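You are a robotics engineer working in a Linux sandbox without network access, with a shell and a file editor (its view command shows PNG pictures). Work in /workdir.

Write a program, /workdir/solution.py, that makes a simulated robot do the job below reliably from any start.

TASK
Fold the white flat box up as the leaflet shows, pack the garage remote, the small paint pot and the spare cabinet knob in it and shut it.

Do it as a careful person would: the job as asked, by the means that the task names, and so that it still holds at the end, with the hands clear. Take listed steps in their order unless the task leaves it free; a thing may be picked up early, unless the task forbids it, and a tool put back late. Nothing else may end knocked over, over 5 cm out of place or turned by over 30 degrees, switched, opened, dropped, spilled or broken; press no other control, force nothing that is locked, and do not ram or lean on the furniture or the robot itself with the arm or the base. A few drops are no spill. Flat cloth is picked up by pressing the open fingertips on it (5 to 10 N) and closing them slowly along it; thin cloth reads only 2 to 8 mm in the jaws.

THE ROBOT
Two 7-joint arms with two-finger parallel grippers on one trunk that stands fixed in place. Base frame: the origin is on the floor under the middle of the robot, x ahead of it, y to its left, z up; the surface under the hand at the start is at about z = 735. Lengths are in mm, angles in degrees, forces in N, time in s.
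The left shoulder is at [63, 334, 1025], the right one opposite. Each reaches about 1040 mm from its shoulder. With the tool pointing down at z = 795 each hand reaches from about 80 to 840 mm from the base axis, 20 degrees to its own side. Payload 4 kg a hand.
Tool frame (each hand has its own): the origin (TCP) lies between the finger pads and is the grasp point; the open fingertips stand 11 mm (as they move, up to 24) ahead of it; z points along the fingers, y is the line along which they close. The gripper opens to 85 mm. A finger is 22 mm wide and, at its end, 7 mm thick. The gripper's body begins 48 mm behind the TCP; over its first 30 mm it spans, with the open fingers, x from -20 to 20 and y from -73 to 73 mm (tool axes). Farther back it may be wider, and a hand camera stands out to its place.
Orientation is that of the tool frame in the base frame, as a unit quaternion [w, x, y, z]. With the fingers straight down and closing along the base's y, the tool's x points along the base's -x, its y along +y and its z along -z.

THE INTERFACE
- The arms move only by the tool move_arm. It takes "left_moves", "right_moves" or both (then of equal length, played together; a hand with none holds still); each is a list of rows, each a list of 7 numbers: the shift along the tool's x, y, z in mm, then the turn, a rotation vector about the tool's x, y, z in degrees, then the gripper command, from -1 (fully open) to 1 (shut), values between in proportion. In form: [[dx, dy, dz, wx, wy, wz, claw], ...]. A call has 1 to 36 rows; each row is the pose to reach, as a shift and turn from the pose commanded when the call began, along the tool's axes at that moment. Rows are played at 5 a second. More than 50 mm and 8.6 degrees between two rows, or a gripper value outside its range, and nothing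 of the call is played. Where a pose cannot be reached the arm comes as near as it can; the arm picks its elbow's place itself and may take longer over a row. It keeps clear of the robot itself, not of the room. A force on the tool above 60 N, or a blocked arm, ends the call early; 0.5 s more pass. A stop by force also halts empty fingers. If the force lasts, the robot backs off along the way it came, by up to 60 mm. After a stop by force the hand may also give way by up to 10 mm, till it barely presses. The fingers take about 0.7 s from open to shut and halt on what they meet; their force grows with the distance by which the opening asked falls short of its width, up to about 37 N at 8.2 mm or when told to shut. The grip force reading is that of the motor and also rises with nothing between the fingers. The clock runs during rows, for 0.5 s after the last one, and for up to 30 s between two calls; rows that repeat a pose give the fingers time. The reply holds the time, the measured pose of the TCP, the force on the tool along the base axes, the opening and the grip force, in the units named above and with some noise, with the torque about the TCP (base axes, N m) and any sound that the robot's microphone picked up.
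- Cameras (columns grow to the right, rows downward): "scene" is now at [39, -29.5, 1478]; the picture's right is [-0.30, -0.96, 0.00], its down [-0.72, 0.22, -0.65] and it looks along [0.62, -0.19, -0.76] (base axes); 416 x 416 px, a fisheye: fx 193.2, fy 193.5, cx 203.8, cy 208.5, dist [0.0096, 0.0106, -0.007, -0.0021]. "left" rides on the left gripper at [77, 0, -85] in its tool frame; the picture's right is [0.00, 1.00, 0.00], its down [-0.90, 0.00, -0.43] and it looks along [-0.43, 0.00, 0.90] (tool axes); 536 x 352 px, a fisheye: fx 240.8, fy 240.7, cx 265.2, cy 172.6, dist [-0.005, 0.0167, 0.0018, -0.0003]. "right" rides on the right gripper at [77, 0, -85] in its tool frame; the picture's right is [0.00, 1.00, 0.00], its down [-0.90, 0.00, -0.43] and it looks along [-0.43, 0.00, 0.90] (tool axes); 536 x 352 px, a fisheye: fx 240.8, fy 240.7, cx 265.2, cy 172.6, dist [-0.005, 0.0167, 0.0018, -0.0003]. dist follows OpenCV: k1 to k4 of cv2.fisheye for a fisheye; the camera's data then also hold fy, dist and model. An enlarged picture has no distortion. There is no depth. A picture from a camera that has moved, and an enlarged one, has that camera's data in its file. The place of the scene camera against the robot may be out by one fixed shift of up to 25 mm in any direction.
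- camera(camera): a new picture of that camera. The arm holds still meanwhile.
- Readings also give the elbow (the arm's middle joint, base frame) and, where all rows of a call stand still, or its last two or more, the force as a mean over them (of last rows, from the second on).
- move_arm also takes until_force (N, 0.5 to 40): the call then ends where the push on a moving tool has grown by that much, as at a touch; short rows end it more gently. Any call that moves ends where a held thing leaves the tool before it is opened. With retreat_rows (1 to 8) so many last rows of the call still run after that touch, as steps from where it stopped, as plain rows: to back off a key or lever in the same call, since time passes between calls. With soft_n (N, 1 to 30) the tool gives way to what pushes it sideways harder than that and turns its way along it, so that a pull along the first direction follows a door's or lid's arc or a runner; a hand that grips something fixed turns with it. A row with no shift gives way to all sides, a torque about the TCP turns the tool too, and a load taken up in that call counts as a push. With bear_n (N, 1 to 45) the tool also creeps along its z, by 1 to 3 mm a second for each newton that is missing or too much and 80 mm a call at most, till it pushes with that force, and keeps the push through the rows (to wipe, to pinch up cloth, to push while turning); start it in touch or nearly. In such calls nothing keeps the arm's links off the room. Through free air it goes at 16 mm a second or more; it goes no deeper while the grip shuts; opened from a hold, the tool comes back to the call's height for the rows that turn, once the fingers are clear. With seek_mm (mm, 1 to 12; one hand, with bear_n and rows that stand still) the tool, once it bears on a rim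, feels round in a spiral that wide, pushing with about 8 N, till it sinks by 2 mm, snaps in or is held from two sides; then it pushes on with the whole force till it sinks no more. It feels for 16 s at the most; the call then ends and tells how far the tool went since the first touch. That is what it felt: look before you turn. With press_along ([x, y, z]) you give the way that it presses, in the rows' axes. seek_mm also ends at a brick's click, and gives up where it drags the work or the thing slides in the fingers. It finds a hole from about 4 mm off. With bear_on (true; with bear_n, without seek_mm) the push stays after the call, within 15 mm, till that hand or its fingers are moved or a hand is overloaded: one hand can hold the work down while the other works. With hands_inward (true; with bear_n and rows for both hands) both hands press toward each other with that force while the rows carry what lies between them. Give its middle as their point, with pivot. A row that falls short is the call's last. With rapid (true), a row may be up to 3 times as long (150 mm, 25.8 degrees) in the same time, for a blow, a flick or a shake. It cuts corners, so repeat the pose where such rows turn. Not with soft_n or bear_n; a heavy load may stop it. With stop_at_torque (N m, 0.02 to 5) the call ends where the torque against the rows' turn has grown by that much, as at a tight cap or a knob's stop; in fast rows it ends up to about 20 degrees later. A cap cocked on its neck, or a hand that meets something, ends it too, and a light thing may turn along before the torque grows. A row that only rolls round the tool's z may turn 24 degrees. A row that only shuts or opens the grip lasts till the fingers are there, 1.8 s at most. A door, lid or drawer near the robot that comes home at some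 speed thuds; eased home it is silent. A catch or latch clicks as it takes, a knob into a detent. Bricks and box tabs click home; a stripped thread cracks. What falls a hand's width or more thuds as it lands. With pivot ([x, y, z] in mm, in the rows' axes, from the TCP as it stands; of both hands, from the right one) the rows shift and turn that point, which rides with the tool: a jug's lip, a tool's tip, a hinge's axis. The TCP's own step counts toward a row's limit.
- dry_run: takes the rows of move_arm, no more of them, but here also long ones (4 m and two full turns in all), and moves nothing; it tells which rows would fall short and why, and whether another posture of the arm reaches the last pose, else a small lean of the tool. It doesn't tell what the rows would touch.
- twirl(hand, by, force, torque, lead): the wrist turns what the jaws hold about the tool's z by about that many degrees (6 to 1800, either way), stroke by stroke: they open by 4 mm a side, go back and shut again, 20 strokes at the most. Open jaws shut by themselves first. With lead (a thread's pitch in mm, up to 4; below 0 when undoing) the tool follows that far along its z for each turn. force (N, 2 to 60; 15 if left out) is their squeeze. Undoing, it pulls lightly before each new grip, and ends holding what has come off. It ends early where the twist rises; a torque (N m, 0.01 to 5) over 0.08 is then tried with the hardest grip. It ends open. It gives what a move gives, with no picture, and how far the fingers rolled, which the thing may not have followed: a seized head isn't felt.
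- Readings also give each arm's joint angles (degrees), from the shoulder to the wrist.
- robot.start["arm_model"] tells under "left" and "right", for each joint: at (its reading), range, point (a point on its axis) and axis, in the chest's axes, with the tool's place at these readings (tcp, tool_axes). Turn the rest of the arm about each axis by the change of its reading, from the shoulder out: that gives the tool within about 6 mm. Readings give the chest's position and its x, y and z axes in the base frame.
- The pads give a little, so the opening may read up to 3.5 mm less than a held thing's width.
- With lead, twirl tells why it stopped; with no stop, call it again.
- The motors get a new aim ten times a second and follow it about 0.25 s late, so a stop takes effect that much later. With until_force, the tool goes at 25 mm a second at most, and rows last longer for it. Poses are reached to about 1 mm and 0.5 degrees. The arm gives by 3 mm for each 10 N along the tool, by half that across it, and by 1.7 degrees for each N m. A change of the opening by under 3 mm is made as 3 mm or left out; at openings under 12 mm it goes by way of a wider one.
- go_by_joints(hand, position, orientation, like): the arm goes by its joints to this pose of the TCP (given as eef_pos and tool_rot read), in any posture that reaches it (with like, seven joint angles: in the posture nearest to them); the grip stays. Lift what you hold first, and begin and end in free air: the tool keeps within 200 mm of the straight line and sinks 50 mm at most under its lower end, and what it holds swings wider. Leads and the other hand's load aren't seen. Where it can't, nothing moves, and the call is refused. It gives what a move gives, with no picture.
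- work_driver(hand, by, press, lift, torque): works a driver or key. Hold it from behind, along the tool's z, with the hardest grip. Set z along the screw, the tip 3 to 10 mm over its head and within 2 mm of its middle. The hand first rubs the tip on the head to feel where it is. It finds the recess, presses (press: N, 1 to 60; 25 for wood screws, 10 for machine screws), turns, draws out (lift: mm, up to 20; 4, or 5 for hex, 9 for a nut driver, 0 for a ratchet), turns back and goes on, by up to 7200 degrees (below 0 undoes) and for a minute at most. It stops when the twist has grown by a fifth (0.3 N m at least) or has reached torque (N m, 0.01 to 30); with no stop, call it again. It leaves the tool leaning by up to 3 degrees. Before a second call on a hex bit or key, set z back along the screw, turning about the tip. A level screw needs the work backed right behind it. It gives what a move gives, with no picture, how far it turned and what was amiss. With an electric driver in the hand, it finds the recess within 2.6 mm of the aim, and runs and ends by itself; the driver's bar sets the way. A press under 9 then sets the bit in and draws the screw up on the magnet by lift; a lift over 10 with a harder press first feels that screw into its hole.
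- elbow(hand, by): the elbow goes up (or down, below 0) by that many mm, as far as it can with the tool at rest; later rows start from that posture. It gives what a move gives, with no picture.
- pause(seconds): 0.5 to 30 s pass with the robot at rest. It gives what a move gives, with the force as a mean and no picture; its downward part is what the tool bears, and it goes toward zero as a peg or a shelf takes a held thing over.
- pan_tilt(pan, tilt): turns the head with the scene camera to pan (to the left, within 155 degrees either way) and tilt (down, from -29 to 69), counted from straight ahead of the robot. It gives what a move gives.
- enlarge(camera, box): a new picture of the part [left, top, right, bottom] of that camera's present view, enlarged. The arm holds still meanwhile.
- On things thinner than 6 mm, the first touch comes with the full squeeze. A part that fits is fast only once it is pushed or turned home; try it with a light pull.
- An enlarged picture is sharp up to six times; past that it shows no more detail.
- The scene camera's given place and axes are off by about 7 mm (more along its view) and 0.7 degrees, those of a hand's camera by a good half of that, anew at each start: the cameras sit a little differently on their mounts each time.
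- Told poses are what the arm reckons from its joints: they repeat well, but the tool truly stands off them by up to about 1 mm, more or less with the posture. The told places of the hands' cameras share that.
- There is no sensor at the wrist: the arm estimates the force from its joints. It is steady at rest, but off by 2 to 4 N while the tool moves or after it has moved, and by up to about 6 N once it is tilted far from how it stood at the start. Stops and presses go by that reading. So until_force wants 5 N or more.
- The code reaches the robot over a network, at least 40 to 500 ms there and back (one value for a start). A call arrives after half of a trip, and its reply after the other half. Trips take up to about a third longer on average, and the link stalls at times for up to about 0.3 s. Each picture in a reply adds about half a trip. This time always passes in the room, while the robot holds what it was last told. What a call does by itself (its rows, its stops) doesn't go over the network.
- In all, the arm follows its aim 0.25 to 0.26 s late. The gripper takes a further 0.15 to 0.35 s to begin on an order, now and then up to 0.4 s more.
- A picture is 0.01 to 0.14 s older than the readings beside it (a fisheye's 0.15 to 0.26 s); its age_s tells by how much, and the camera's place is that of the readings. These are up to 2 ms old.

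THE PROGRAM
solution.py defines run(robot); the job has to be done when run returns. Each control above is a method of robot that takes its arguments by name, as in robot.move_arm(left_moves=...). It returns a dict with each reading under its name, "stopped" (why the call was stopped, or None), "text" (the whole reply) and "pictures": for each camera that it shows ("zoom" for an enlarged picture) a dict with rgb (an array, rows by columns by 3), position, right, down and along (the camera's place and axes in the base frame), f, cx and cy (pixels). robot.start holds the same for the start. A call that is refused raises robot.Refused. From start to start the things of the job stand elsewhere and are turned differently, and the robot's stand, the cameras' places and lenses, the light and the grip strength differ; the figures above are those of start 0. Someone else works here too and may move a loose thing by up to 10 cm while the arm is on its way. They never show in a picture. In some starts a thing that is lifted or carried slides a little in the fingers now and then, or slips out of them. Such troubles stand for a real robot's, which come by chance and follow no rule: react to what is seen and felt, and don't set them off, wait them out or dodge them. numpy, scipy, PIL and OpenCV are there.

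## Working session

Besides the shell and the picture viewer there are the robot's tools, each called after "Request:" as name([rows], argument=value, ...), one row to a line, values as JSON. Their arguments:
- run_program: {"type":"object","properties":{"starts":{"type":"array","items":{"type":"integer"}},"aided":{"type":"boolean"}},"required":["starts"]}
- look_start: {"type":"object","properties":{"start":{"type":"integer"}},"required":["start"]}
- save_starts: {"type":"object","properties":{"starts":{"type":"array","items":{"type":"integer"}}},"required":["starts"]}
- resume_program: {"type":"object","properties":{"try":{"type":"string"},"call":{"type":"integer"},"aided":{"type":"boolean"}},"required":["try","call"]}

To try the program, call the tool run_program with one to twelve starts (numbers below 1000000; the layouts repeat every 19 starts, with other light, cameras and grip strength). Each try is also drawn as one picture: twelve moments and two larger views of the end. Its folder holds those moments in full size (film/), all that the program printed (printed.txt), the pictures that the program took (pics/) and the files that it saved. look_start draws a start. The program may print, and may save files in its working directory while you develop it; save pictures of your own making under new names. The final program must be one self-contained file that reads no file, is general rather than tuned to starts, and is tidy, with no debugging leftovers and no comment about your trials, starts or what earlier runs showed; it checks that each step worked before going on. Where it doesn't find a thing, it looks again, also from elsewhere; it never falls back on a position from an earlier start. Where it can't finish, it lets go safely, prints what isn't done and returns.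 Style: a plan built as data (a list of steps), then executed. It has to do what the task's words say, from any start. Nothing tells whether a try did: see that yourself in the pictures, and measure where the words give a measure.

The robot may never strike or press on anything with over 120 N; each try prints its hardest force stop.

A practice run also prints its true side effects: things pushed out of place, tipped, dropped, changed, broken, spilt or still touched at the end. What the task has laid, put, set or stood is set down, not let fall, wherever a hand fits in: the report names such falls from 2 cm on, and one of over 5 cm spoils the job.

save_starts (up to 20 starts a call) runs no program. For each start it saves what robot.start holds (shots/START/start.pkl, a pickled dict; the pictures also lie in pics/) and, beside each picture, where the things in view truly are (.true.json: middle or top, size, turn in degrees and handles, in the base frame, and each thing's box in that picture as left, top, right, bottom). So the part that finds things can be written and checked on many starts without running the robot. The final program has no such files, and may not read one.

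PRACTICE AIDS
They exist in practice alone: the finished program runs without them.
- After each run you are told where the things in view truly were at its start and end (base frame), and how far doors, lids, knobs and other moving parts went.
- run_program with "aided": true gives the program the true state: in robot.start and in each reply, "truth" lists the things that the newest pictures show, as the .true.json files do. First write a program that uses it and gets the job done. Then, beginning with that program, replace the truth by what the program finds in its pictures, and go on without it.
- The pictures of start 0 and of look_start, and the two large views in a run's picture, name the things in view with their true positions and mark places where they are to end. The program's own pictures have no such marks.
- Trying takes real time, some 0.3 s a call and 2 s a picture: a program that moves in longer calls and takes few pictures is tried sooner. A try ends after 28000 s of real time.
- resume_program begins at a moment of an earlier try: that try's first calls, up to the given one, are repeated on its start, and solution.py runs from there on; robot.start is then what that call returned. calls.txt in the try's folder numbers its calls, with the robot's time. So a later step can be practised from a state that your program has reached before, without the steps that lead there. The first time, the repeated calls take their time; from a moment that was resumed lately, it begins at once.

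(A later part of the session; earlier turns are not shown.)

```bash
cd /workdir; cat src/f_things.py src/h_plan.py src/z_dev.py
```

```text
# ------------------------------------------------------------ moving things

LEANS = [(0, 0), (12, 0), (-12, 0), (24, 0), (-24, 0)] + [(pitch, roll) for pitch in (0, 15, -15) for roll in (8, -8)]


def see_thing(job, name, hand, xy, on_card):
    """Look from above at a place on the table or on the card; the thing's patch, if it is near there."""
    thing, grid = THINGS[name], Grid(xy - 150, xy + 150, 1)
    over = Frame(*xy, heading(xy - SHOULDER[hand])).pose((-35, 0, 120), down(0), 85)
    if clearance(job, over) < 10:
        over = over.shifted(170 * Z)
    job.arms.travel({hand: within_reach(hand, over)}, max(job.headroom(), over.p[2] - TABLE))
    view = job.hand_view(hand)
    mask = grid.sample([view], "foreign", thing.middle) > 0.5
    if on_card:
        mask &= off_the_card(view, grid, thing.middle)
        for other in job.packed:
            mask &= grid.distance(grid.fill([footprint(job, other)])) > 5
        if job.latched:
            mask &= grid.fill([job.box.frame.point([(x, y, 0) for x in (-84, 84) for y in (-86, 81)])]) > 0
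    else:
        mask &= job.from_box(grid, view.place()[0], thing.middle) > 4
    return pick_blob(name, find_blobs([view], grid, mask, thing.middle))


def footprint(job, name):
    """The corners of a thing's place in the box."""
    thing = THINGS[name]
    spot = job.box.frame.child(*thing.spot, thing.jaws)
    return spot.point([(x * thing.width / 2, y * thing.length / 2, 0) for x in (-1, 1) for y in (-1, 1)])


def hand_for(job, xy):
    return "left" if xy[1] > job.box.frame.origin[1] - 60 else "right"


def find_thing(job, name):
    """Find a thing on the table with the head, then with a hand.  Failing that, look for it
    on the card, where it may have slipped, and sweep the table with the hands."""
    job.survey()
    middle = MAP.xy[job.table].mean(axis=0)
    places = [(job.things[name].xy, False)] if name in job.things else []
    places += [(job.box.frame.point((0, y, 0))[:2], True) for y in ((0,) if job.latched else (0, 140, -240))]
    places += [(middle + (x, y), False) for y in (430, 250, -300, -470) for x in (-190, 30)]
    for xy, on_card in places:
        hand = hand_for(job, xy)
        blob = see_thing(job, name, hand, xy, on_card)
        if blob and np.linalg.norm(blob.xy - xy) > 40:
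            blob = see_thing(job, name, hand, blob.xy, on_card)
        if blob:
            job.things[name] = blob
            return hand, blob
        job.park()
    raise Trouble(f"the {name} is not seen")


def standing(job):
    """Where raised panels are, as a mask on MAP."""
    return MAP.fill(outline for outline in job.box.outlines() if outline[:, 2].max() > TABLE + 10)


def clearance(job, pose):
    """Room between the gripper's body or camera and what stands on the table."""
    body = [(0, 73, -50), (0, -73, -50), (95, 25, -90), (95, -25, -90), (-58, 0, -95), (0, 0, -200)]
    return MAP.at(MAP.distance(job.fixtures), pose.p + np.array(body) @ pose.axes.T).min()


def choose_grasp(job, name, hand, blob, jaws_after):
    """The grasp that leaves the most room and suits the arm, and the tool axes for setting the thing down
    with its short side along `jaws_after` (None: as it was)."""
    thing, arms = THINGS[name], job.arms
    off_card = MAP.distance(MAP.fill(job.box.outlines()))
    off_obstacles = MAP.distance(standing(job) | MAP.fill(footprint(job, other) for other in job.packed))
    neighbours = [(other.xy, other.length / 2) for key, other in job.things.items() if key != name]
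    options = []
    for turn in range(0, 360, 30 if name == "small paint pot" else 90):
        span = thing.length if turn % 180 else thing.width
        for pitch, roll in LEANS:
            axes = down(blob.across + 90 + turn) @ rot(Y, pitch) @ rot(X, roll)
            fingers = [blob.xy + side * (span / 2 + 14) * axes[:2, 1] for side in (-1, 1)]
            floor = CARD * (MAP.at(off_card, fingers).min() < 14)
            height = max(thing.grip, floor + 2 + tip_drop(axes, span))
            pose = Frame(*blob.xy, 0).pose(axes[:, 2] * vec(8, 8, 0) + height * Z, axes, span)
            room = min([MAP.at(off_obstacles, fingers).min()]
                       + [np.linalg.norm(finger - xy) - radius for finger in fingers for xy, radius in neighbours])
            joint = arms.roll_between(hand, arms.aim[hand], pose, arms.reading[f"{hand}_joint angles"][6])[1]
            cost = (abs(pitch) + 3 * abs(roll) + 3 * out_of_reach(hand, pose) + 4 * max(0, 22 - room) + 3 * floor
                    + max(0, 45 - clearance(job, pose)) + max(0, abs(joint) - 140) + abs(joint) / 40
                    + 2 * (span - thing.width))
            options.append((cost, pose, blob.across + 90 + turn, pitch))
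    _, pose, camera, pitch = min(options, key=lambda option: option[0])
    if jaws_after is not None:
        turns = jaws_after + vec(90, -90) + 90 * (pose.gap > thing.width)
        camera = max(turns, key=lambda turn: cosd(turn) + 0.5 * cosd(turn - camera))
    return pose, down(camera) @ rot(Y, pitch)


def carry_way(job, start, goal):
    """The way from one point to another, by a corner if that keeps clearer of what is in between."""
    room = MAP.distance(job.fixtures | ~job.table | (standing(job) > 0))
    corners = MAP.xy[::7, ::7].reshape(-1, 1, 2)
    t = np.linspace(0, 1, 14)[:, None]
    cost = 0
    for end in (start, goal):
        length = np.linalg.norm(corners[:, 0] - end, axis=1)
        tight = np.maximum(0, 95 - MAP.at(room, end + (corners - end) * t))
        cost = cost + length * (1 + (tight ** 2).mean(axis=1) / 150)
    return [start, corners[cost.argmin(), 0], goal]


def in_tray(job, point):
    return job.latched and np.abs(job.box.frame.local(vec(*point[:2], TABLE))).max() < 85


def pick_up(job, name, hand, grasp):
    arms = job.arms
    wide = grasp.opened(min(85, grasp.gap + (14 if in_tray(job, grasp.p) else 26)))
    job.travel(**{hand: wide.shifted(60 * Z)})
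    if arms.go(hand, wide, mm=5, until_force=9):
        arms.rise(hand, 60)
        raise Trouble(f"a finger met something beside the {name}")
    arms.go(hand, grasp.opened(grasp.gap + 10), *[grasp.opened(0)] * 6)
    job.carrying = hand, name
    arms.rise(hand, 12, mm=4)
    check_hold(job)


def check_hold(job):
    hand, name = job.carrying
    if job.arms.pose(hand).gap < 6:
        job.carrying = None
        job.arms.rise(hand, 70)
        raise Trouble(f"the {name} is not in the fingers")


def set_down(job, height):
    """Lower the held thing till it bears, at about this height of the TCP, and let go of it."""
    (hand, name), arms = job.carrying, job.arms
    aim = arms.aim[hand]
    arms.go(hand, aim.shifted(min(0, height + 14 - aim.p[2]) * Z), mm=10, until_force=12)
    arms.go(hand, aim.shifted((height - 8 - aim.p[2]) * Z), mm=1.5, until_force=5)
    rest = arms.pose(hand).p[2]
    job.carrying = None
    free = arms.aim[hand].opened(min(85, arms.pose(hand).gap + 12))
    arms.go(hand, *[free] * 5, free.shifted(20 * Z), mm=8)
    arms.rise(hand, 70)
    return rest - height


def carry(job, hand, name, grasp, axes, way, heights):
    """Take the held thing along a way, turning it to the given tool axes meanwhile;
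    `heights` is how far over the table its base goes at each point."""
    arms, start = job.arms, job.arms.aim[hand]
    offset = (grasp.p - vec(*way[0], TABLE)) @ grasp.axes
    end = Pose(vec(*way[-1], TABLE) + axes @ offset, axes, start.gap)
    roll, _ = arms.roll_between(hand, start, end, arms.reading[f"{hand}_joint angles"][6])
    (lean0, roll0), (lean1, _) = lean_and_roll(start.axes), lean_and_roll(axes)
    gone = np.cumsum([0, *np.linalg.norm(np.diff(way, axis=0), axis=1) + 1e-3])
    for k in range(1, len(way)):
        poses = []
        for s in np.linspace(gone[k - 1], gone[k], 5):
            t = s / gone[-1]
            turned = rot(lean0 + (lean1 - lean0) * t, 1) @ down(roll0 + roll * t)
            base = vec(*(np.interp(s, gone, np.array(way)[:, i]) for i in (0, 1)), TABLE + heights[k])
            poses.append(Pose(base + turned @ offset, turned, start.gap))
        arms.go(hand, *poses, mm=24)
        check_hold(job)
    return end.p[2]


def work_area(job):
    """Where the blank and the fingers will pass, as a mask on MAP."""
    blank = Box(job.box.frame, {})
    stations = list(job.stations.values())
    outlines = [outline for t in np.linspace(0, 1, 9) for outline in
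                blank.moved(Frame(*(blank.frame.place + (stations[0].place - blank.frame.place) * t))).outlines()]
    area = MAP.distance(MAP.fill(outlines)) < 14
    for half, back, front in ((185, -325, 170), (115, -405, 245), (45, -450, 260)):
        corners = [(x, y, 0) for x in (-half, half) for y in (back, front)]
        area |= MAP.fill([np.concatenate([station.point(corners) for station in stations])]) > 0
    return area


def in_the_way(job):
    room = MAP.distance(work_area(job))
    return [name for name, blob in job.things.items() if MAP.at(room, blob.xy)[0] < blob.length / 2]


def make_room(job):
    """Move the things that lie in the work area to the nearest free places."""
    for name in in_the_way(job):
        hand, blob = find_thing(job, name)
        grasp, axes = choose_grasp(job, name, hand, blob, None)
        reach = np.linalg.norm(MAP.xy - SHOULDER[hand], axis=2)
        free = ((MAP.distance(work_area(job)) > blob.length / 2 + 18) & (MAP.distance(~job.table) > 75)
                & (MAP.distance(job.fixtures) > 115) & (reach > 310) & (reach < 640))
        for other, patch in job.things.items():
            if other != name:
                free &= np.linalg.norm(MAP.xy - patch.xy, axis=2) > 105
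        if not free.any():
            raise Trouble(f"there is no free place for the {name}")
        spot = MAP.xy[free][np.linalg.norm(MAP.xy[free] - blob.xy, axis=1).argmin()]
        pick_up(job, name, hand, grasp)
        set_down(job, carry(job, hand, name, grasp, axes, carry_way(job, blob.xy, spot), (0, 34, 34)))
    job.look()
    job.survey()


def pack(job, name):
    """Carry a thing low to the box, lift it over the wall and set it down on its spot."""
    thing, frame = THINGS[name], job.box.frame
    hand, blob = find_thing(job, name)
    grasp, axes = choose_grasp(job, name, hand, blob, frame.turn + thing.jaws)
    spot = frame.point((*thing.spot, 0))[:2]
    if in_tray(job, blob.xy):
        way, heights = [blob.xy, spot], (0, 34)
    else:
        gate = frame.point((0, 165, 0) if frame.local(vec(*blob.xy, TABLE))[1] > 0 else (160, 0, 0))[:2]
        way, heights = carry_way(job, blob.xy, gate) + [spot], (0, 34, 34, 72)
    pick_up(job, name, hand, grasp)
    if set_down(job, carry(job, hand, name, grasp, axes, way, heights) + CARD) < 14:
        job.packed.add(name)
    job.look()
# ------------------------------------------------------------------ the plan

Step = namedtuple("Step", "what action done")
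TRIES = 5


def rests(name, low, high):
    return lambda job: low <= job.box.angles[name] <= high


def is_shut(job):
    return abs(job.box.angles["back wall"] - 90) < 7 and lid_swing(job) > 176


PLAN = [
    Step("clear the view", lambda job, attempt: clear_view(job), lambda job: job.overview is not None),
    Step("find the blank", lambda job, attempt: find_blank(job), lambda job: job.box is not None),
    Step("make room round the blank", lambda job, attempt: make_room(job), lambda job: not in_the_way(job)),
    *[Step(f"raise the {end} side", lambda job, attempt, end=end: raise_side(job, end, attempt),
           rests(f"{end} side", 83.3, 100)) for end in ENDS],
    *[Step(f"turn the {end} {wall} ear in", lambda job, attempt, end=end, wall=wall: turn_ear(job, end, wall, attempt),
           rests(f"{end} {wall} ear", 89, 110)) for end in ("far", "near") for wall in ("front", "back")],
    Step("raise the front wall and roll the inner wall home", close_front, lambda job: job.latched),
    Step("raise the back wall and the lid", raise_back, rests("back wall", 12, 95)),
    *[Step(f"fold the {name} in", lambda job, attempt, name=name: crease_lid_part(job, name, attempt),
           rests(name, low, 110)) for name, low in (("near wing", 89.5), ("far wing", 89.5), ("flap", 40))],
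    *[Step(f"pack the {name}", lambda job, attempt, name=name: pack(job, name),
           lambda job, name=name: name in job.packed) for name in THINGS],
    Step("shut the lid", shut_lid, is_shut),
]


def let_go(job):
    """Set down what is held, open the fingers a little and take the hands away."""
    arms = job.arms
    if job.carrying:
        set_down(job, TABLE + 15)
    for hand in HANDS:
        if np.linalg.norm(arms.aim[hand].p - HOME[hand].p) > 5:
            arms.aim_here(hand)
            loose = arms.aim[hand].opened(min(85, arms.pose(hand).gap + 12))
            arms.go(hand, *[loose] * 4, loose.shifted(-60 * loose.axes[:, 2]), mm=10)
    job.park()


def carry_out(job, step):
    for attempt in range(TRIES):
        if step.done(job):
            return True
        try:
            step.action(job, attempt)
        except Trouble as trouble:
            print(f"{step.what}: {trouble}")
            try:
                let_go(job)
                if job.box:
                    job.look()
            except Trouble as further:
                print(f"{step.what}: {further}")
    return step.done(job)


def run(robot):
    job = Job(robot)
    for number, step in enumerate(PLAN):
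        if not carry_out(job, step):
            print("Not done:", "; ".join(left.what for left in PLAN[number:]))
            return
    print("The box is folded, packed and shut.")


# ======== dev layer (never in the final program) ========
import pickle, builtins, traceback, time, os
_log=open('log.txt','a')
def log(*a): builtins.print(*a,file=_log); _log.flush()
def print(*a): log('PRINT',*a); builtins.print(*a)
SH={'near side':('right side','Ns'),'far side':('left side','Fs'),'near front ear':('right front ear','Nf'),'far front ear':('left front ear','Ff'),'near back ear':('right back ear','Nb'),'far back ear':('left back ear','Fb'),'front wall':('front wall','FW'),'wall top':('wall top','WT'),'inner wall':('inner wall','IW'),'back wall':('back wall','BW'),'lid':('lid','Lid'),'flap':('lid flap','Fl'),'far wing':('left lid wing','Fw'),'near wing':('right lid wing','Nw')}
class D: n=0; T={}; seen={}; fresh=set(); job=None; views=[]; t=0
def fmt(v,d=1): return ','.join(f'{x:.{d}f}' for x in v)
def _truth(r):
    D.fresh=set()
    for t in r.get('truth') or []:
        n=t['name'].replace('white flat box ','').replace('white flat ',''); D.T[n]=t; D.fresh.add(n)
def _changes():
    o=''
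    for k,(tn,sh) in SH.items():
        if tn in D.fresh:
            a=round(D.T[tn]['now'])
            if abs(a-D.seen.get(k,0))>1: o+=f' {sh}={a}'; D.seen[k]=a
    for n in ('box',*THINGS):
        if n in D.fresh:
            t=D.T[n]; v=np.r_[t['centre'],t['tilt']]
            if np.abs(v-D.seen.get(n,0)).max()>2: o+=f" {n.split()[-1]}({fmt(t['centre'],0)} y{t['yaw']:.0f} t{t['tilt']})"; D.seen[n]=v
    return o
_call=Arms.call
def _dcall(self,name,**kw):
    D.n+=1; r=_call(self,name,**kw); _truth(r); D.t=r.get('t',D.t)
    skip=('stops so far','t:','left_','right_','chest','head pan','left joints allow','right joints allow')
    ex=' | '.join(l for l in r['text'].split('\n') if not l.startswith(skip)) if name not in('camera','enlarge') else ''
    ch=_changes(); hs=''
    if name in('move_arm','pause') and D.job and D.job.box:
        B=D.job.box.frame
        for h in HANDS:
            if h+'_moves' in kw or (name=='pause' and np.abs(self.force(h)).max()>4):
                m=self.pose(h); hs+=f" {h[0].upper()}({fmt(B.local(m.tip()))}) g{m.gap:.0f} F({fmt(self.force(h)@B.axes,0)})"
    fr=[f.name for f in traceback.extract_stack() if f.name not in('_dcall','move','go','run','carry_out','<lambda>','<module>','_drun','_dstep')][-2:]
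    if name not in('camera','enlarge') or ch: log(f"  [{D.n}] {'.'.join(fr)}{hs}{ch}"+(f' ## {ex}' if ex else ''))
    return r
Arms.call=_dcall
_vinit=View.__init__
def _dview(self,camera,picture,mounts):
    _vinit(self,camera,picture,mounts); j=D.job
    if j is not None and KEEP:
        os.makedirs('views',exist_ok=True)
        pickle.dump(dict(camera=camera,picture={k:v for k,v in picture.items()},mounts={k:v.copy() for k,v in mounts.items()},T=dict(D.T),box=j.box and (j.box.frame.place,j.box.angles)),open(f'views/{D.n:04d}.pkl','wb'))
View.__init__=_dview
_look=Job.look
def _dlook(self,*c):
    try: _look(self,*c)
    finally:
        b=self.box; o=f"LOOK [{D.n}] at({fmt(b.frame.place)})"
        if 'box' in D.T: o+=f" err({fmt(b.frame.place-[*D.T['box']['centre'][:2],wrap(D.T['box']['yaw']-180)])})"
        for k in list(c)+(['back wall','lid'] if self.back_raised else []):
            t=D.T.get(SH[k][0]); o+=f" {SH[k][1]}={b.angles[k]:.1f}"+(f"/{t['now']:.0f}"+('' if SH[k][0] in D.fresh else '?') if t else '')
            if t and SH[k][0] in D.fresh and TRUE_ANGLES and abs(t['now']-b.angles[k])>2.5: o+='!'; self.box=self.box.folded({k:t['now']})
        log(o)
Job.look=_dlook
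_survey=Job.survey
def _dsurvey(self):
    _survey(self); log(f'SURVEY [{D.n}]',' '.join(f"{n.split()[-1]}({fmt(b.xy,0)})" for n,b in self.things.items()))
Job.survey=_dsurvey
def _state(job):
    s={k:v for k,v in job.__dict__.items() if k not in('arms','overview','box','things','table','fixtures','stations')}
    s['stations']=job.stations and {k:v.place for k,v in job.stations.items()}
    s.update(aim={h:tuple(p) for h,p in job.arms.aim.items()},ov=job.overview and job.overview.picture,box=job.box and (job.box.frame.place,job.box.angles),n=D.n,t=D.t,
             things={k:tuple(v) for k,v in job.things.items()},masks=None if job.table is None else (np.packbits(job.table),np.packbits(job.fixtures)))
    return s
def _restore(job,s):
    s=dict(s); D.n=s.pop('n'); job.arms.aim={h:Pose(*p) for h,p in s.pop('aim').items()}; b=s.pop('box'); job.box=b and Box(Frame(*b[0]),b[1])
    job.things={k:Blob(*v) for k,v in s.pop('things').items()}; m=s.pop('masks'); ov=s.pop('ov'); job.__dict__.update(s)
    if m: job.table,job.fixtures=(np.unpackbits(x)[:MAP.shape[0]*MAP.shape[1]].reshape(MAP.shape)>0 for x in m)
    job.stations={k:Frame(*v) for k,v in s['stations'].items()} if s.get('stations') else None
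    if m and not job.stations: job.choose_stations()
    job.overview=ov and View('scene',ov,job.mounts)
def run(robot):
    job=D.job=Job(robot); _truth(robot.start); first=0
    if RESUME:
        import base64,zlib
        first,s=min(pickle.loads(zlib.decompress(base64.b64decode(RESUME))),key=lambda e:abs(e[1].get('t',0)-robot.start['t'])); s.pop('t',0); _restore(job,s)
    if PRE: exec(PRE,globals(),dict(job=job))
    for number,step in list(enumerate(PLAN))[first:LAST]:
        log(f'STEP {number} {step.what} @{D.n} t={D.t}'); s=_state(job)
        if s['ov']: s['ov']={**s['ov'],'rgb':s['ov']['rgb']}
        pickle.dump((number,s),open(f'state{number}.pkl','wb'))
        try: ok=carry_out(job,step)
        except Exception: log('CRASH',traceback.format_exc()); return
        if not ok: print('Not done:',step.what); return
    pickle.dump((number+1,_state(job)),open(f'state{number+1}.pkl','wb'))
    if POST: exec(POST,globals(),dict(job=job))
    log('END',D.n,D.t,' '.join(f"{sh}={D.T[tn]['now']:.0f}" for tn,sh in SH.values() if tn in D.T))

DROP={}
_carry=carry
def carry(job,hand,name,grasp,axes,way,heights):
    if name in DROP and len(heights)==4:
        t=DROP.pop(name); way=way[:-1]+[way[-2]+(way[-1]-way[-2])*t]; _carry(job,hand,name,grasp,axes,way,heights); log('DROPPING',name)
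        a=job.arms.aim[hand]; job.arms.go(hand,*[a.opened(85)]*5,*[a.opened(85).shifted(30*Z)]*2,*[a.opened(0).shifted(30*Z)]*5); check_hold(job)
    return _carry(job,hand,name,grasp,axes,way,heights)
def which(job,starts):
    return min(starts,key=lambda n:np.linalg.norm(job.arms.aim['right'].p-STARTS[n]))
STARTS={0: [374.6,-35.0,1069.2],1: [530.6,-117.1,1025.4],2: [376.1,-3.4,1051.8],3: [376.2,-3.7,976.7],4: [426.6,-172.1,1073.7],5: [480.8,-254.0,1035.4],6: [372.9,-48.5,1028.2],7: [454.1,-74.1,1046.7],8: [375.7,16.5,1057.9],9: [375.6,-19.9,1031.3],10: [372.9,-51.8,1034.7],11: [527.2,-131.8,1020.1],12: [455.6,-62.8,1000.7],13: [452.4,-82.3,1053.6],14: [518.0,-164.6,1033.6],15: [515.5,-171.5,995.8],16: [537.1,-80.3,1003.4],17: [527.4,-130.6,1007.7],18: [514.1,-177.0,1001.6]}
```

```bash
cd /workdir; cat src/g_fold.py
```

```text
# ------------------------------------------------------------------- folding

def slide(job, goal):
    """Draw the box to a place with fingertips pressed on it."""
    arms, start = job.arms, job.box.frame
    if job.back_raised:
        grips = {"left": ((0, -10), down(0), 50)}
        goal = Frame(*goal.origin[:2], start.turn)
    else:
        grips = {"left": ((0, 177 if job.box.angles["front wall"] < 5 else 10), down(0, 10, 90), 0),
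                 "right": ((0, -340), down(0, 10, 270), 0)}
    way = [Frame(*(start.place + (goal.place - start.place) * t)) for t in np.linspace(0, 1, 7)]

    def at(hand, frame, height):
        xy, axes, gap = grips[hand]
        pose = within_reach(hand, frame.pose((*xy, CARD), axes, gap))
        return pose.shifted((height + tip_drop(pose.axes, gap)) * Z)

    job.travel(**{hand: at(hand, start, 25) for hand in grips})
    arms.move({hand: [at(hand, start, 4)] for hand in grips}, mm=12)
    arms.move({hand: [at(hand, start, -4.5)] for hand in grips}, mm=3)
    arms.move({hand: [at(hand, frame, -4.5) for frame in way] for hand in grips}, mm=8)
    arms.move({hand: [arms.aim[hand]._replace(p=arms.pose(hand).p + up * Z) for up in (2, 30)] for hand in grips},
              mm=10)
    job.look()


def take_station(job, end):
    """Bring the box to where this end of it can be worked on."""
    for _ in range(4):
        goal = job.stations[end]
        off = goal.local(job.box.frame.origin)
        if abs(off[0]) < 7 and abs(off[1]) < 20 and (job.back_raised or abs(job.box.frame.turn) < 2.5):
            return
        slide(job, goal)
    raise Trouble("the box does not come to its place")


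def hold(job, hand, xy, axes, gap, newtons, height=CARD, sideways=(0, 0)):
    """Hold the box down with fingertips."""
    touching = job.box.frame.pose((*xy, height + tip_drop(axes, gap)), axes, gap)
    job.travel(**{hand: touching.shifted(25 * Z)})
    job.arms.press(hand, touching, job.box.frame.axes @ (*sideways, newtons))


def unhold(job, hand):
    job.arms.ease_off(hand)
    job.arms.rise(hand, 30)


class Rim:
    """Poses of two fingers, side by side, at a panel's free edge.

    The frame has its origin under the hinge and x toward the middle of the blank.
    `first` tells which finger meets the edge first, `flip` turns the hand's camera inward."""

    def __init__(self, frame, length, gap, y=0, first=1, flip=False):
        self.frame, self.length, self.gap, self.y, self.first, self.flip = frame, length, gap, y, first, flip

    def corner(self, finger):
        """The lower edge of a finger's inner face (finger 1, -1, or 0 for between them), in tool axes."""
        return vec(-11, finger * self.first * (self.gap / 2 + 6), 0) * (-1 if self.flip else 1)

    def pose(self, x, z, yaw=0, roll=0, lean=0, finger=0):
        axes = rot(Z, yaw * self.first) @ rot(X, roll * self.first) @ down(0 if self.flip else 180, lean, 180)
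        y = self.y + finger * self.first * (self.gap / 2 + 6)
        return self.frame.pose((x, y, z), axes, self.gap, self.corner(finger))

    def edge(self, angle):
        """x and z of the free edge, on the outer face."""
        return vec(-self.length * cosd(angle) - CARD / 2 * sind(angle),
                   CARD / 2 + self.length * sind(angle) - CARD / 2 * cosd(angle))

    def behind(self, angle, depth=14, lean=None):
        """Fingers against the outer face, their ends this far below the edge."""
        lean = np.clip(75 - angle, -15, 20) if lean is None else lean
        slope = max(angle, 90 - lean)
        return self.pose(*self.edge(angle) + depth * vec(cosd(slope), -sind(slope)), lean=lean)

    def on_top(self, angle):
        """Finger ends on the edge of a panel that leans far inward: their height sets its angle."""
        return self.pose(*self.edge(angle) + (9, -0.5))


def lift_edge(job, hand, rim, push, angle):
    """Get both fingers under a panel.  One presses on the cut edge and lifts it by friction,
    the other slips under it."""
    arms, x = job.arms, -rim.length

    def first_finger(x, z):
        return rim.pose(x, z, -5, 0, 1, 1)

    def felt():
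        return rim.frame.local(arms.pose(hand).opened(rim.gap).tip(rim.corner(1)))

    job.travel(**{hand: first_finger(x - 8, 25)})
    arms.go(hand, first_finger(x - 8, 4), mm=10)
    if angle * rim.length < 400:
        free = arms.force(hand)
        for outside in (4, 10):
            arms.go(hand, first_finger(x - outside, 5), first_finger(x - outside, -3), mm=3)
            table = max(felt()[2], 0.3)  # where the panel overhangs the table, nothing is felt
            if table < 1.7:
                break
        x, z = x + 0.4 * push, table - 2.5
        for _ in range(4):
            arms.go(hand, first_finger(x, z), mm=3)
            missing = push + ((arms.force(hand) - free) @ rim.frame.axes)[0]
            if missing < 1.5:
                break
            x += min(5, 1.1 * missing)
            z -= 2 * max(0, felt()[2] - table)
        if missing > push / 2 or felt()[0] > 9 - rim.length:
            raise Trouble("the finger does not feel the panel's edge")
        arms.go(hand, rim.pose(x, table + 5, -5, 3, 1, 1), rim.pose(x, table + 10, -5, 7, 3, 1),
                rim.pose(x, table + 10, 0, 7, 3, 1), rim.pose(x, table + 3, 4, 7, 3, -1), mm=3)
    else:
        x += 6
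        arms.go(hand, rim.pose(x - 14, 4, 4, 7, 9, -1))
    inward = ((0, 6, 9), (1, 10, 16), (2.5, 14, 22), (4, 18, 22), (6, 21, 22), (9, 23, 22), (12, 24, 22))
    arms.go(hand, *[rim.pose(x + dx * SIDE_HEIGHT / rim.length, z, 4 * (1 - i / 7), 7 * (1 - i / 7), lean, -1)
                    for i, (dx, z, lean) in enumerate(inward)], mm=6)


def overfold(job, hand, rim, name, angle, seconds, y_after):
    """Lift a panel and bend it well past upright for a while, as it springs back."""
    arms, y_before = job.arms, rim.y
    lift_edge(job, hand, rim, 12, job.box.angles[name])
    way = []
    for step in range(55, min(int(angle) + 4, 126), 5):
        rim.y = np.interp(step, [70, 105], [y_before, y_after])
        way.append(rim.behind(step, np.interp(step, [90, 130], [17, 12])))
    back = way[::-2]
    if angle > 125:
        pressed = [rim.on_top(step) for step in np.linspace(128, angle, 4)]
        way += [rim.behind(130, 4, -6)] + pressed
        back = pressed[::-1] + [rim.on_top(step).shifted(up * Z) for step, up in ((118, 0), (108, 2), (100, 5))]
    arms.go(hand, *way, mm=8)
    if angle > 125:
        for _ in range(3):
            arms.go(hand, arms.aim[hand].shifted((way[-1].p - arms.pose(hand).p) * Z), mm=3)
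            arms.wait(seconds // 3)
    else:
        arms.wait(seconds)
    arms.go(hand, *back, mm=12)
    arms.rise(hand, 40)


def raise_side(job, end, attempt):
    name, sx = f"{end} side", ENDS[end]
    take_station(job, end)
    hold(job, "right", (0, -50), down(270, 30, 270), 40, 35, sideways=(-4 * sx, 0))
    rim = Rim(job.box.frame.child(sx * SIDE_HINGE, 0, 90 + sx * 90), SIDE_HEIGHT, 46, sx * 21, sx, flip=True)
    overfold(job, "left", rim, name, 143 + min(attempt, 2) * (job.box.angles[name] > 78), 75, -sx * 40)
    unhold(job, "right")
    job.box = job.box.folded({name: 87})
    job.look(name)
    for _ in range(6):
        if job.box.angles[name] > 100:  # its ears are wedged on the walls, and creep free
            job.arms.wait(30)
            job.look(name)
    job.look(f"{end} front ear", f"{end} back ear")


def turn_ear(job, end, wall, attempt):
    """Pinch an ear from above and swing it in, well past square."""
    name, sx, sy, arms = f"{end} {wall} ear", ENDS[end], 1 if wall == "front" else -1, job.arms
    hand, holder = ("left", "right") if wall == "front" else ("right", "left")
    if end == "near" or abs(job.box.frame.origin[0] - job.stations["far"].origin[0]) > 40:
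        take_station(job, end)
    hold(job, holder, (0, -200 if wall == "front" else 150), down(-sy * 90, 20, -sy * 90), 0, 15)

    def pinch(angle, gap, height=26):
        along = vec(-sx * sind(angle), sy * cosd(angle), 0)
        return job.box.frame.pose(vec(sx * SIDE_HINGE, sy * EAR_HINGE, height) + 44 * along,
                                  down(heading(-sx * along)), gap)

    now = job.box.angles[name]
    start, top = max(now, 0), 165 + 2 * attempt * (now > 70)
    outward = job.box.frame.axes @ (sx * X) * 44 * sind(start - now)
    job.travel(**{hand: pinch(start, 50, 70).shifted(outward)})
    arms.go(hand, pinch(start, 50).shifted(outward), mm=12)
    arms.go(hand, pinch(start, 20).shifted(outward / 2), *[pinch(start, 0)] * 4, mm=12)
    if not 1.2 < arms.reading[f"{hand}_finger_gap"] < 7:
        raise Trouble(f"the {name} is not between the fingers")
    arms.go(hand, *[pinch(angle, 0) for angle in np.linspace(start, top, 30)])
    arms.wait(10 if wall == "front" else 15)
    arms.go(hand, *[pinch(angle, 0) for angle in np.linspace(top, 95, 10)], pinch(95, 20), *[pinch(95, 30)] * 3,
            pinch(95, 30, 75), mm=20)
    unhold(job, holder)
    job.box = job.box.folded({name: 93})
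    job.look(name)


def inner_wall_point(front, top, inner, depth):
    """Y and Z of the inner wall's outer face, this far from its crease, at these three crease angles."""
    def way(angle):
        return vec(cosd(angle), sind(angle))

    return (vec(WALL_HINGE, CARD / 2) + WALL_HEIGHT * way(front) + WALL_TOP * way(front + top)
            + depth * way(front + top + inner) + CARD / 2 * way(front + top + inner - 90))


def raise_front(job):
    """Stand the front wall up with the inner wall straight above it."""
    arms, frame = job.arms, job.box.frame
    rim = Rim(frame.child(0, WALL_HINGE, -90), WALL_HEIGHT + WALL_TOP + INNER_HEIGHT, 30)
    lift_edge(job, "left", rim, 7, job.box.angles["front wall"])
    arms.go("left", *[rim.behind(angle, 16) for angle in range(30, 76, 5)], mm=8)

    def stick(angle, roll):
        axes = down(90 - roll)
        half = 11 * abs(axes[1, 0]) + 7 * abs(axes[1, 1])
        return frame.pose((0, WALL_HINGE + 95 * cosd(angle) + 1.7 + half, 95 * sind(angle)), axes)

    arms.go("left", *[stick(75, roll) for roll in (0, *range(0, 91, 15))])
    arms.go("left", *[stick(angle, 90) for angle in (80, 85, 90)], mm=6)


def roll_inner_wall(job):
    """Bend the inner wall over the ears, then pinch it against the front wall till its tabs are past the floor."""
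    arms, frame = job.arms, job.box.frame

    def stick(angles, depth=26, gap=0, dz=-3):
        y, z = inner_wall_point(*angles, depth)
        return frame.pose((0, y + 7 + gap / 2, z + dz), down(0), gap)

    def astride(angles, depth, dz):
        inside, z = inner_wall_point(*angles, depth)
        outside = 93 + 54 * cosd(angles[0]) + np.interp(z, [40, 54], [0, 6])
        return frame.pose((0, (inside + outside) / 2, z + dz), down(0), outside - inside)

    arms.go("left", stick((91, 10, 9), 34), mm=5)
    for pair in (((91, 25, 10), (91, 42, 10)), ((90, 55, 10), (89, 68, 10)), ((88, 80, 10), (88, 90, 12))):
        arms.go("left", *map(stick, pair), mm=4)
    arms.go("left", *[stick((87, 80, 8), 36, gap, 0) for gap in (0, 14, 30, 45, 54, 54, 54)], mm=20)
    for first, second, depth, dz in (((88, 86, 16), (88, 88, 26), 38, -2.5), ((88, 88, 36), (88, 88, 46), 42, -2.5),
                                     ((89, 88, 56), (89, 88, 64), 46, -1), ((89, 84, 74), (90, 80, 84), 46, 1)):
        arms.go("left", astride(first, depth, dz), *[astride(second, depth, dz)] * 3, mm=4)
    pinch = astride((90, 74, 106), 46, 5).opened(0)
    arms.go("left", *[pinch] * 5)
    for _ in range(12):
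        if arms.reading["left_finger_gap"] < 12:
            break
        arms.wait(5)
    arms.go("left", pinch.shifted(-12 * Z), *[pinch.opened(30)] * 4, pinch.opened(30).shifted(80 * Z), mm=20)


def close_front(job, attempt):
    """Raise the front wall, roll the inner wall in, and press on their top till the tabs have clicked home."""
    if job.box.angles["front wall"] < 80:
        hold(job, "right", (0, -40), down(270, 18, 270), 0, 25)
        raise_front(job)
        roll_inner_wall(job)
        unhold(job, "right")
        job.box = job.box.folded({"front wall": 90, "wall top": 85, "inner wall": 95})
        job.look()
    hold(job, "left", (0, 88), down(0), 0, 30 + 4 * attempt, WALL_HEIGHT + CARD)
    unhold(job, "left")
    job.latched = job.arms.clicks > 0
    if job.latched:
        job.box = job.box.folded({name: 90 for name in TRAY_PARTS})
    job.look("front wall")


def raise_back(job, attempt):
    """Lift the lid by its flap till the back wall stands, and let both sink back as far as they will."""
    arms = job.arms
    hold(job, "left", (0, -30), down(0, 15, 90), 0, 25)
    rim = Rim(job.box.frame.child(0, -WALL_HINGE, 90), WALL_HEIGHT + LID_LENGTH + FLAP_LENGTH, 30)
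    lift_edge(job, "right", rim, 9, job.box.angles["back wall"])
    way = [rim.behind(angle, 18 if angle < 35 else 22) for angle in (*range(12, 31, 3), *range(35, 96, 5))]
    arms.go("right", *way, mm=14)
    arms.go("right", *way[::-2], way[0].shifted(job.box.frame.axes @ (-30 * Y)), mm=24)
    unhold(job, "left")
    job.back_raised = True
    job.box = job.box.folded({"back wall": 35})
    job.look()


FLAP_FOLD = 125, 20


def lay_lid_flat(job, hand, y, axes, gap, sideways):
    """Press the lid down on the table and hold it there.  Returns the way the fingers came."""
    box = job.box

    def on_lid(part, above=0):
        laid = box.folded({name: box.angles[name] * part for name in ("back wall", "lid")})
        normal = laid.placed["lid"][0][:, 2] @ box.frame.axes
        drop = 11 * abs(axes[:, 0] @ normal) + (gap / 2 + 6.5) * abs(axes[:, 1] @ normal)
        return box.frame.pose(box.frame.local(laid.on("lid", (0, y, CARD + drop + above))), axes, gap)

    way = [on_lid(1, 20), *[on_lid(part, 2) for part in np.linspace(1, 0, 6)]]
    job.travel(**{hand: way[0]})
    job.arms.go(hand, *way, mm=10)
    job.arms.press(hand, on_lid(0), box.frame.axes @ (sideways, 0, 32))
    return way


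def crease_lid_part(job, name, attempt):
    """Fold a wing or the flap in, with the lid held on the table."""
    if name == "near wing":
        take_station(job, "near")
        hand, holder, grip = "left", "right", (-295, down(270, 30, 270), 40, 4)
        rim = Rim(job.box.frame.child(-WING_HINGE, -243, 0), WING_HEIGHT, 40, 0, -1, flip=True)
        angle, seconds, y_after = 154, 18, 35
    elif name == "far wing":
        take_station(job, "far")
        hand, holder, grip = "right", "left", (-180, down(90, 25, 90), 40, -4)
        rim = Rim(job.box.frame.child(WING_HINGE, -243, 180), WING_HEIGHT, 40, 0, -1, flip=True)
        angle, seconds, y_after = 154, 18, 22
    else:
        hand, holder, grip = "right", "left", (-180, down(90, 25, 90), 40, 0)
        rim = Rim(job.box.frame.child(0, -FLAP_HINGE, 90), FLAP_LENGTH, 40, -26)
        angle, seconds, y_after = *FLAP_FOLD, 0
    way = lay_lid_flat(job, holder, *grip)
    overfold(job, hand, rim, name, angle + 3 * attempt * (job.box.angles[name] > angle - 80), seconds, y_after)
    job.arms.travel({hand: HOME[hand]}, job.headroom())
    job.arms.ease_off(holder)
    job.arms.go(holder, *way[::-1], mm=8)
    job.box = job.box.folded({name: angle - 60})
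    job.look(name)


# ------------------------------------------------------------------ shutting

def lid_axes(back, lid):
    """The lid's hinge, the way along the lid, and the normal of its inner face."""
    return (vec(0, -WALL_HINGE - WALL_HEIGHT * cosd(back), CARD / 2 + WALL_HEIGHT * sind(back)),
            vec(0, -cosd(back + lid), sind(back + lid)), vec(0, sind(back + lid), cosd(back + lid)))


def behind_lid(frame, back, lid, along, lean, push=0):
    """The right hand's shut fingers on the lid's outer face, this far from its hinge."""
    hinge, way, inward = lid_axes(back, lid)
    axes = down(270, lean, 270)
    return frame.pose(hinge + along * way - (CARD / 2 + 11 * abs(axes[:, 0] @ inward) - push) * inward, axes)


def lid_swing(job):
    return job.box.angles["back wall"] + job.box.angles["lid"]


def bend_lid_over(job):
    """With the tray held, stand the back wall up and bend the lid till the flap hangs over the front wall."""
    arms, frame = job.arms, job.box.frame
    hold(job, "left", (0, 80), down(90, 42, 90), 0, 22, WALL_HEIGHT + CARD)
    back, lid = job.box.angles["back wall"], job.box.angles["lid"]
    upright = max(back, 90 - lid)
    start = behind_lid(frame, back, lid, 148, 35, -12)
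    job.travel(right=start.shifted(frame.axes @ (-90 * Y * (lid_swing(job) < 110))))
    arms.go("right", start, *[behind_lid(frame, angle, lid, 148, 35) for angle in np.linspace(back, upright, 14)],
            behind_lid(frame, upright, lid, 26, 35), mm=15)
    arms.go("right", *[behind_lid(frame, 90, angle, 22, 35 - angle / 5.5, 2.5) for angle in range(20, 61, 10)
                       if angle >= min(lid, 60)], mm=3)
    arms.wait(60)  # the back wall's spring has to slacken, or it would push the tray away
    arms.ease_off("left")
    arms.go("left", arms.aim["left"].shifted(frame.axes @ (0, 30, 10)), mm=10)


def on_lid(frame, lid, push):
    """The right hand near the lid's hinge, where it also keeps the tray from sliding back."""
    return behind_lid(frame, 90, lid, 22, 84 - lid, push)


def tuck_flap(job):
    """Push the flap in with one hand while the other lowers it behind the front wall."""
    arms, frame = job.arms, job.box.frame

    def corner_at(y, z):
        return frame.pose((0, y, z), down(90, 25, 90), 0, (-11, 0, 0))

    arms.go("left", corner_at(135, 80), corner_at(135, 135), corner_at(104, 135), mm=15)
    for y, z in ((84, 117), (77, 109), (70, 102), (63, 95)):
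        arms.go("left", corner_at(y, z), mm=3)
    for y, z, lid, push in ((65, 80, 68, 3), (68, 65, 74, 4), (69, 65, 79, 6), (82, 65, 79, 7)):
        arms.move({"left": [corner_at(y, z)], "right": [on_lid(frame, lid, push)]}, mm=2)
    arms.go("left", corner_at(135, 68), corner_at(135, 125), mm=8)
    arms.go("right", on_lid(frame, 91, 4), mm=1)
    arms.wait(30)
    arms.go("right", arms.aim["right"].shifted(frame.axes @ (0, -10, 100)), mm=8)


def press_lid(job):
    """Press a lid that is nearly shut down to its place."""
    arms, axes = job.arms, down(90, 15, 90)
    job.travel(left=job.box.frame.pose((0, 60, 120), axes))
    arms.go("left", job.box.frame.pose((0, 60, 52 + tip_drop(axes, 0)), axes), mm=3, until_force=7)
    arms.wait(30)
    arms.rise("left", 70, mm=4)


def shut_lid(job, attempt):
    if lid_swing(job) < 163:
        bend_lid_over(job)
        tuck_flap(job)
    else:
        press_lid(job)
    job.park()
    job.arms.wait(15)
    job.look()
```

```bash
cd /workdir; cat cl.sh; ls runs | tail -15; ./cl.sh 043_start15 14 | cut -c1-260 | head -120
```

```text
#!/bin/bash
# closing log of a run
for d in runs/$1*; do echo == $d; sed -n "/STEP ${2:-17}/,\$p" $d/log.txt | sed 's/shut_lid\.//; s/_run_code\.//; s/ g0//g; s/remote.*//' | grep -vE 'hold.press' | cut -c1-160; done
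040_start3
041_start3
042_start3
043_start0
043_start12
043_start13
043_start14
043_start15
043_start16
043_start18
043_start2
043_start4
043_start7
043_start8
043_start9
== runs/043_start15
STEP 14 pack the garage 
SURVEY [379] 
  [380] see_thing.travel L(113.2,271.3,119.6) g85 F(1,0,2)
  [381] see_thing.hand_view
  [383] travel.travel L(144.6,271.3,68.7) g68 F(2,1,0)
  [384] pack.pick_up L(144.1,270.9,8.6) g68 F(1,-0,0)
  [385] pack.pick_up L(144.2,270.9,3.3) g42 F(1,-0,0)
  [386] pick_up.rise L(144.0,271.1,14.9) g42 F(1,-1,-1) 
  [387] carry.carry L(13.3,197.8,37.2) g42 F(0,0,0) 
  [388] carry.carry L(-0.2,164.8,36.9) g42 F(0,-0,-0) 
  [389] carry.carry L(-30.3,-24.3,75.0) g42 F(2,-0,-1) 
  [390] pack.set_down L(-30.1,-24.5,19.7) g42 F(2,-1,0) 
  [391] pack.set_down L(-29.9,-24.6,6.1) g42 F(0,-0,0) 
  [392] pack.set_down L(-30.0,-24.0,29.0) g55 F(0,-0,-1)
  [393] set_down.rise L(-30.0,-23.8,98.6) g55 F(-0,1,1)
  [394] park.travel L(-92.6,388.3,303.9) g46 F(0,-0,2)
LOOK [396] at(473.2,72.2,0.1) err(0.2,0.2,0.1) BW=17.8/18? Lid=6.3/7
STEP 15 pack the small paint pot @396 t=1048.3
SURVEY [399] pot(761,-372) knob(480,365)
  [400] see_thing.travel R(252.2,-442.5,120.1) g85 F(1,1,1)
  [401] see_thing.hand_view
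  [403] travel.travel R(287.2,-444.2,74.6) g75 F(-0,1,-0)
  [404] pack.pick_up R(287.2,-444.5,14.1) g75 F(0,-0,1)
  [405] pack.pick_up R(288.0,-443.3,7.7) g46 F(0,-0,1)
  [406] pick_up.rise R(287.7,-443.5,20.0) g46 F(0,1,-2) pot(761,-371,760 y-43 t0)
  [407] carry.carry R(264.2,-430.9,41.4) g46 F(-0,0,-1) pot(737,-359,782 y-37 t1)
  [408] carry.carry R(157.0,0.6,41.0) g46 F(1,-1,-0) pot(630,72,781 y54 t4)
  [409] carry.carry R(155.9,0.3,60.4) g46 F(0,1,-1) pot(629,72,801 y54 t4) ## right hand out of reach, approached as far as the arm can: row 2 (row 2: joint 4 a
PRINT pack the small paint pot: a pose is out of reach
  [410] let_go.set_down R(155.8,0.1,8.8) g46 F(0,0,2) pot(629,72,749 y54 t4)
  [411] let_go.set_down R(155.6,-0.1,8.7) g46 F(-0,1,1) ## stopped in row 4 (right hand): the force on the tool changed by as much as was asked; the commanded p
  [412] let_go.set_down R(155.9,0.4,30.9) g58 F(0,0,-1) pot(629,72,748 y53 t0)
  [413] set_down.rise R(154.1,-0.9,89.0) g58 F(0,1,-1) ## right hand out of reach, approached as far as the arm can: row 3 (row 3: joint 4 at its end (1 is at t
PRINT pack the small paint pot: a pose is out of reach
  [414] park.travel R(-94.7,-533.1,302.1) g46 F(1,2,-1)
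SURVEY [417] pot(628,72) knob(480,366)
  [418] see_thing.travel L(123.1,14.2,120.9) g85 F(0,-1,0)
  [419] see_thing.hand_view
  [421] travel.travel L(154.5,-0.6,75.0) g74 F(2,-0,0)
  [422] pack.pick_up L(154.9,0.0,14.4) g74 F(0,0,-0)
  [423] pack.pick_up L(154.8,0.0,8.0) g47 F(1,1,-0)
  [424] pick_up.rise L(154.8,0.2,20.5) g47 F(3,0,-0) pot(629,71,761 y53 t0)
  [425] carry.carry L(223.0,218.4,41.2) g47 F(-0,1,-2) pot(697,290,781 y64 t0)
  [426] carry.carry L(-0.6,165.1,43.1) g47 F(0,0,0) pot(473,237,783 y75 t0)
  [427] carry.carry L(43.4,-8.4,79.8) g47 F(1,0,2) pot(518,64,820 y83 t0)
  [428] pack.set_down L(43.7,-7.8,25.1) g47 F(1,1,0) pot(518,64,765 y83 t0)
  [429] pack.set_down L(43.8,-8.5,11.2) g47 F(1,-0,2) pot(518,64,751 y83 t0) ## stopped in row 12 (left hand): the force on the tool changed by as much as was a
  [430] pack.set_down L(43.2,-7.8,33.2) g60 F(4,1,1)
  [431] set_down.rise L(43.1,-8.1,103.7) g60 F(0,0,2)
  [432] park.travel L(-93.0,388.1,304.2) g47 F(2,1,1)
LOOK [434] at(473.3,72.2,0.2) err(0.3,0.2,0.2) BW=17.7/18? Lid=6.4/7
STEP 16 pack the spare cabinet knob @434 t=1136.8
SURVEY [437] knob(480,365)
  [438] see_thing.travel L(-27.6,289.9,119.5) g85 F(0,2,1)
  [439] see_thing.hand_view
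  [441] travel.travel L(6.8,293.8,73.8) g56 F(-0,1,-0)
  [442] pack.pick_up L(6.0,293.7,13.8) g56 F(0,0,2)
  [443] pack.pick_up L(6.0,293.7,10.4) g30 F(0,0,3)
  [444] pick_up.rise L(6.6,294.3,22.0) g30 F(1,-1,1) knob(481,365,759 y-116 t0)
  [445] carry.carry L(-8.5,198.0,43.6) g30 F(2,1,0) knob(465,268,781 y-142 t0)
  [446] carry.carry L(-1.1,165.1,43.5) g30 F(2,2,1) knob(472,235,781 y-151 t0)
  [447] carry.carry L(-24.3,58.0,81.8) g30 F(1,1,-1) knob(448,128,819 y180 t0)
DROPPING spare cabinet knob
  [448] pack.carry L(-24.5,58.6,111.5) F(1,0,-1) knob(452,119,751 y-174 t0)
  [449] check_hold.rise L(-24.0,58.8,181.3) F(2,2,1)
PRINT pack the spare cabinet knob: the spare cabinet knob is not in the fingers
  [450] let_go L(-24.2,58.7,241.4) g12 F(0,-1,2)
  [451] park.travel L(-92.4,388.4,305.0) g47 F(1,-1,-2)
LOOK [453] at(473.2,72.1,0.1) err(0.2,0.1,0.1) BW=17.8/18? Lid=6.3/7
SURVEY [456] 
  [457] see_thing.travel L(-29.8,18.8,119.8) g85 F(0,-0,0)
  [458] see_thing.hand_view
  [460] see_thing.travel L(-52.1,65.0,119.5) g85 F(1,1,-0)
  [461] see_thing.hand_view
  [463] travel.travel L(-22.5,46.7,72.1) g44 F(1,-1,1)
  [464] pack.pick_up L(-23.5,47.5,11.8) g44 F(0,1,3)
  [465] pack.pick_up L(-23.4,47.5,10.6) g30 F(0,0,3) knob(449,119,751 y-180 t0)
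  [466] pick_up.rise L(-22.7,47.9,21.9) g30 F(1,2,-0) knob(450,119,762 y-180 t0)
  [467] carry.carry L(-28.8,40.2,44.4) g30 F(3,1,-1) knob(443,112,784 y-180 t0)
  [468] pack.set_down L(-29.4,40.5,27.3) g30 F(2,1,1) knob(443,112,767 y-180 t0)
  [469] pack.set_down L(-29.7,40.0,10.5) g30 F(0,0,1) knob(443,112,751 y-180 t0) ## stopped in row 14 (left hand): the force on the tool changed by as much as w
  [470] pack.set_down L(-29.5,40.8,31.9) g42 F(0,2,0)
  [471] set_down.rise L(-29.1,41.0,102.4) g42 F(2,1,1)
  [472] park.travel L(-93.0,389.3,302.7) g45 F(-0,-1,0)
LOOK [474] at(473.3,72.1,0.2) err(0.3,0.1,0.2) BW=17.7/18? Lid=6.4/7
STEP 17 shut the lid @474 t=1217.8
  [475] travel.travel L(0.5,80.1,88.5) F(-1,-1,0)
  [479] travel.travel R(-0.4,-377.1,56.2) F(-0,-1,-2)
  [480] bend_lid_over R(-0.6,-108.7,160.5) F(1,-1,-1) Lid=24
  [481] bend_lid_over R(-0.2,-109.0,79.9) F(0,-2,-0) BW=78 Lid=21
  [482] bend_lid_over R(-0.0,-74.0,66.4) F(1,-4,1) BW=91 Lid=60
  [483] bend_lid_over.wait L(0.7,79.4,62.2) F(-0,1,22) Lid=62
  [484] bend_lid_over.wait L(0.8,79.3,62.2) F(-0,1,22)
  [485] bend_lid_over.ease_off L(0.5,79.5,63.5) F(-0,-0,0)
  [486] bend_lid_over L(1.0,110.6,73.4) F(0,-2,2)
  [487] tuck_flap L(0.1,114.0,130.4) F(1,1,-1)
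  [488] tuck_flap L(0.5,94.5,112.3) F(0,-0,1)
  [489] tuck_flap L(0.5,87.8,104.7) F(1,3,-0) Fl=87
  [490] tuck_flap L(0.8,81.2,97.6) F(0,4,2) Lid=65 Fl=103
  [491] tuck_flap L(0.6,73.8,90.7) F(0,3,1) BW=86 Lid=70 Fl=115
  [492] tuck_flap L(0.6,76.2,75.2) F(-0,4,2) R(-0.6,-71.6,63.3) F(0,-3,3) Nb=90 Fb=90 Lid=76 Fl=117
  [493] tuck_flap L(0.6,78.9,60.6) F(1,1,1) R(-0.2,-70.4,61.4) F(0,-2,6) Lid=81
  [494] tuck_flap L(0.5,80.0,59.9) F(1,1,1) R(-0.2,-68.9,61.6) F(-2,-2,13) BW=88
  [495] tuck_flap L(-0.2,92.0,60.2) F(0,-0,1) R(-0.1,-68.8,57.4) F(1,0,6) Lid=88 Fl=90
  [496] tuck_flap L(0.1,145.9,120.9) F(-0,1,1)
  [497] tuck_flap R(0.0,-68.2,55.0) F(2,3,5) Ns=90 Fs=90 Lid=94
  [498] tuck_flap.wait R(0.1,-68.4,55.0) F(2,3,5)
  [499] tuck_flap R(0.1,-80.2,152.8) F(0,2,-0) Fl=85
  [500] park.travel L(-93.0,389.4,302.5) g46 F(1,1,0) R(-95.2,-532.2,303.4) g46 F(2,2,-1)
  [501] wait
LOOK [503] at(473.2,71.6,0.1) err(-0.8,0.6,0.1) BW=88.0/88? Lid=93.0/94?
  [504] wait
  [505] wait
  [506] wait
  [507] wait
LOOK [509] at(473.3,71.8,0.1) err(-0.7,0.8,0.1) BW=88.0/88? Lid=93.0/94?
END 509 1517.2 Ns=90 Fs=90 Nf=90 Ff=90 Nb=90 Fb=90 FW=90 WT=90 IW=89 BW=88 Lid=94 Fl=85 Fw=91 Nw=92
```

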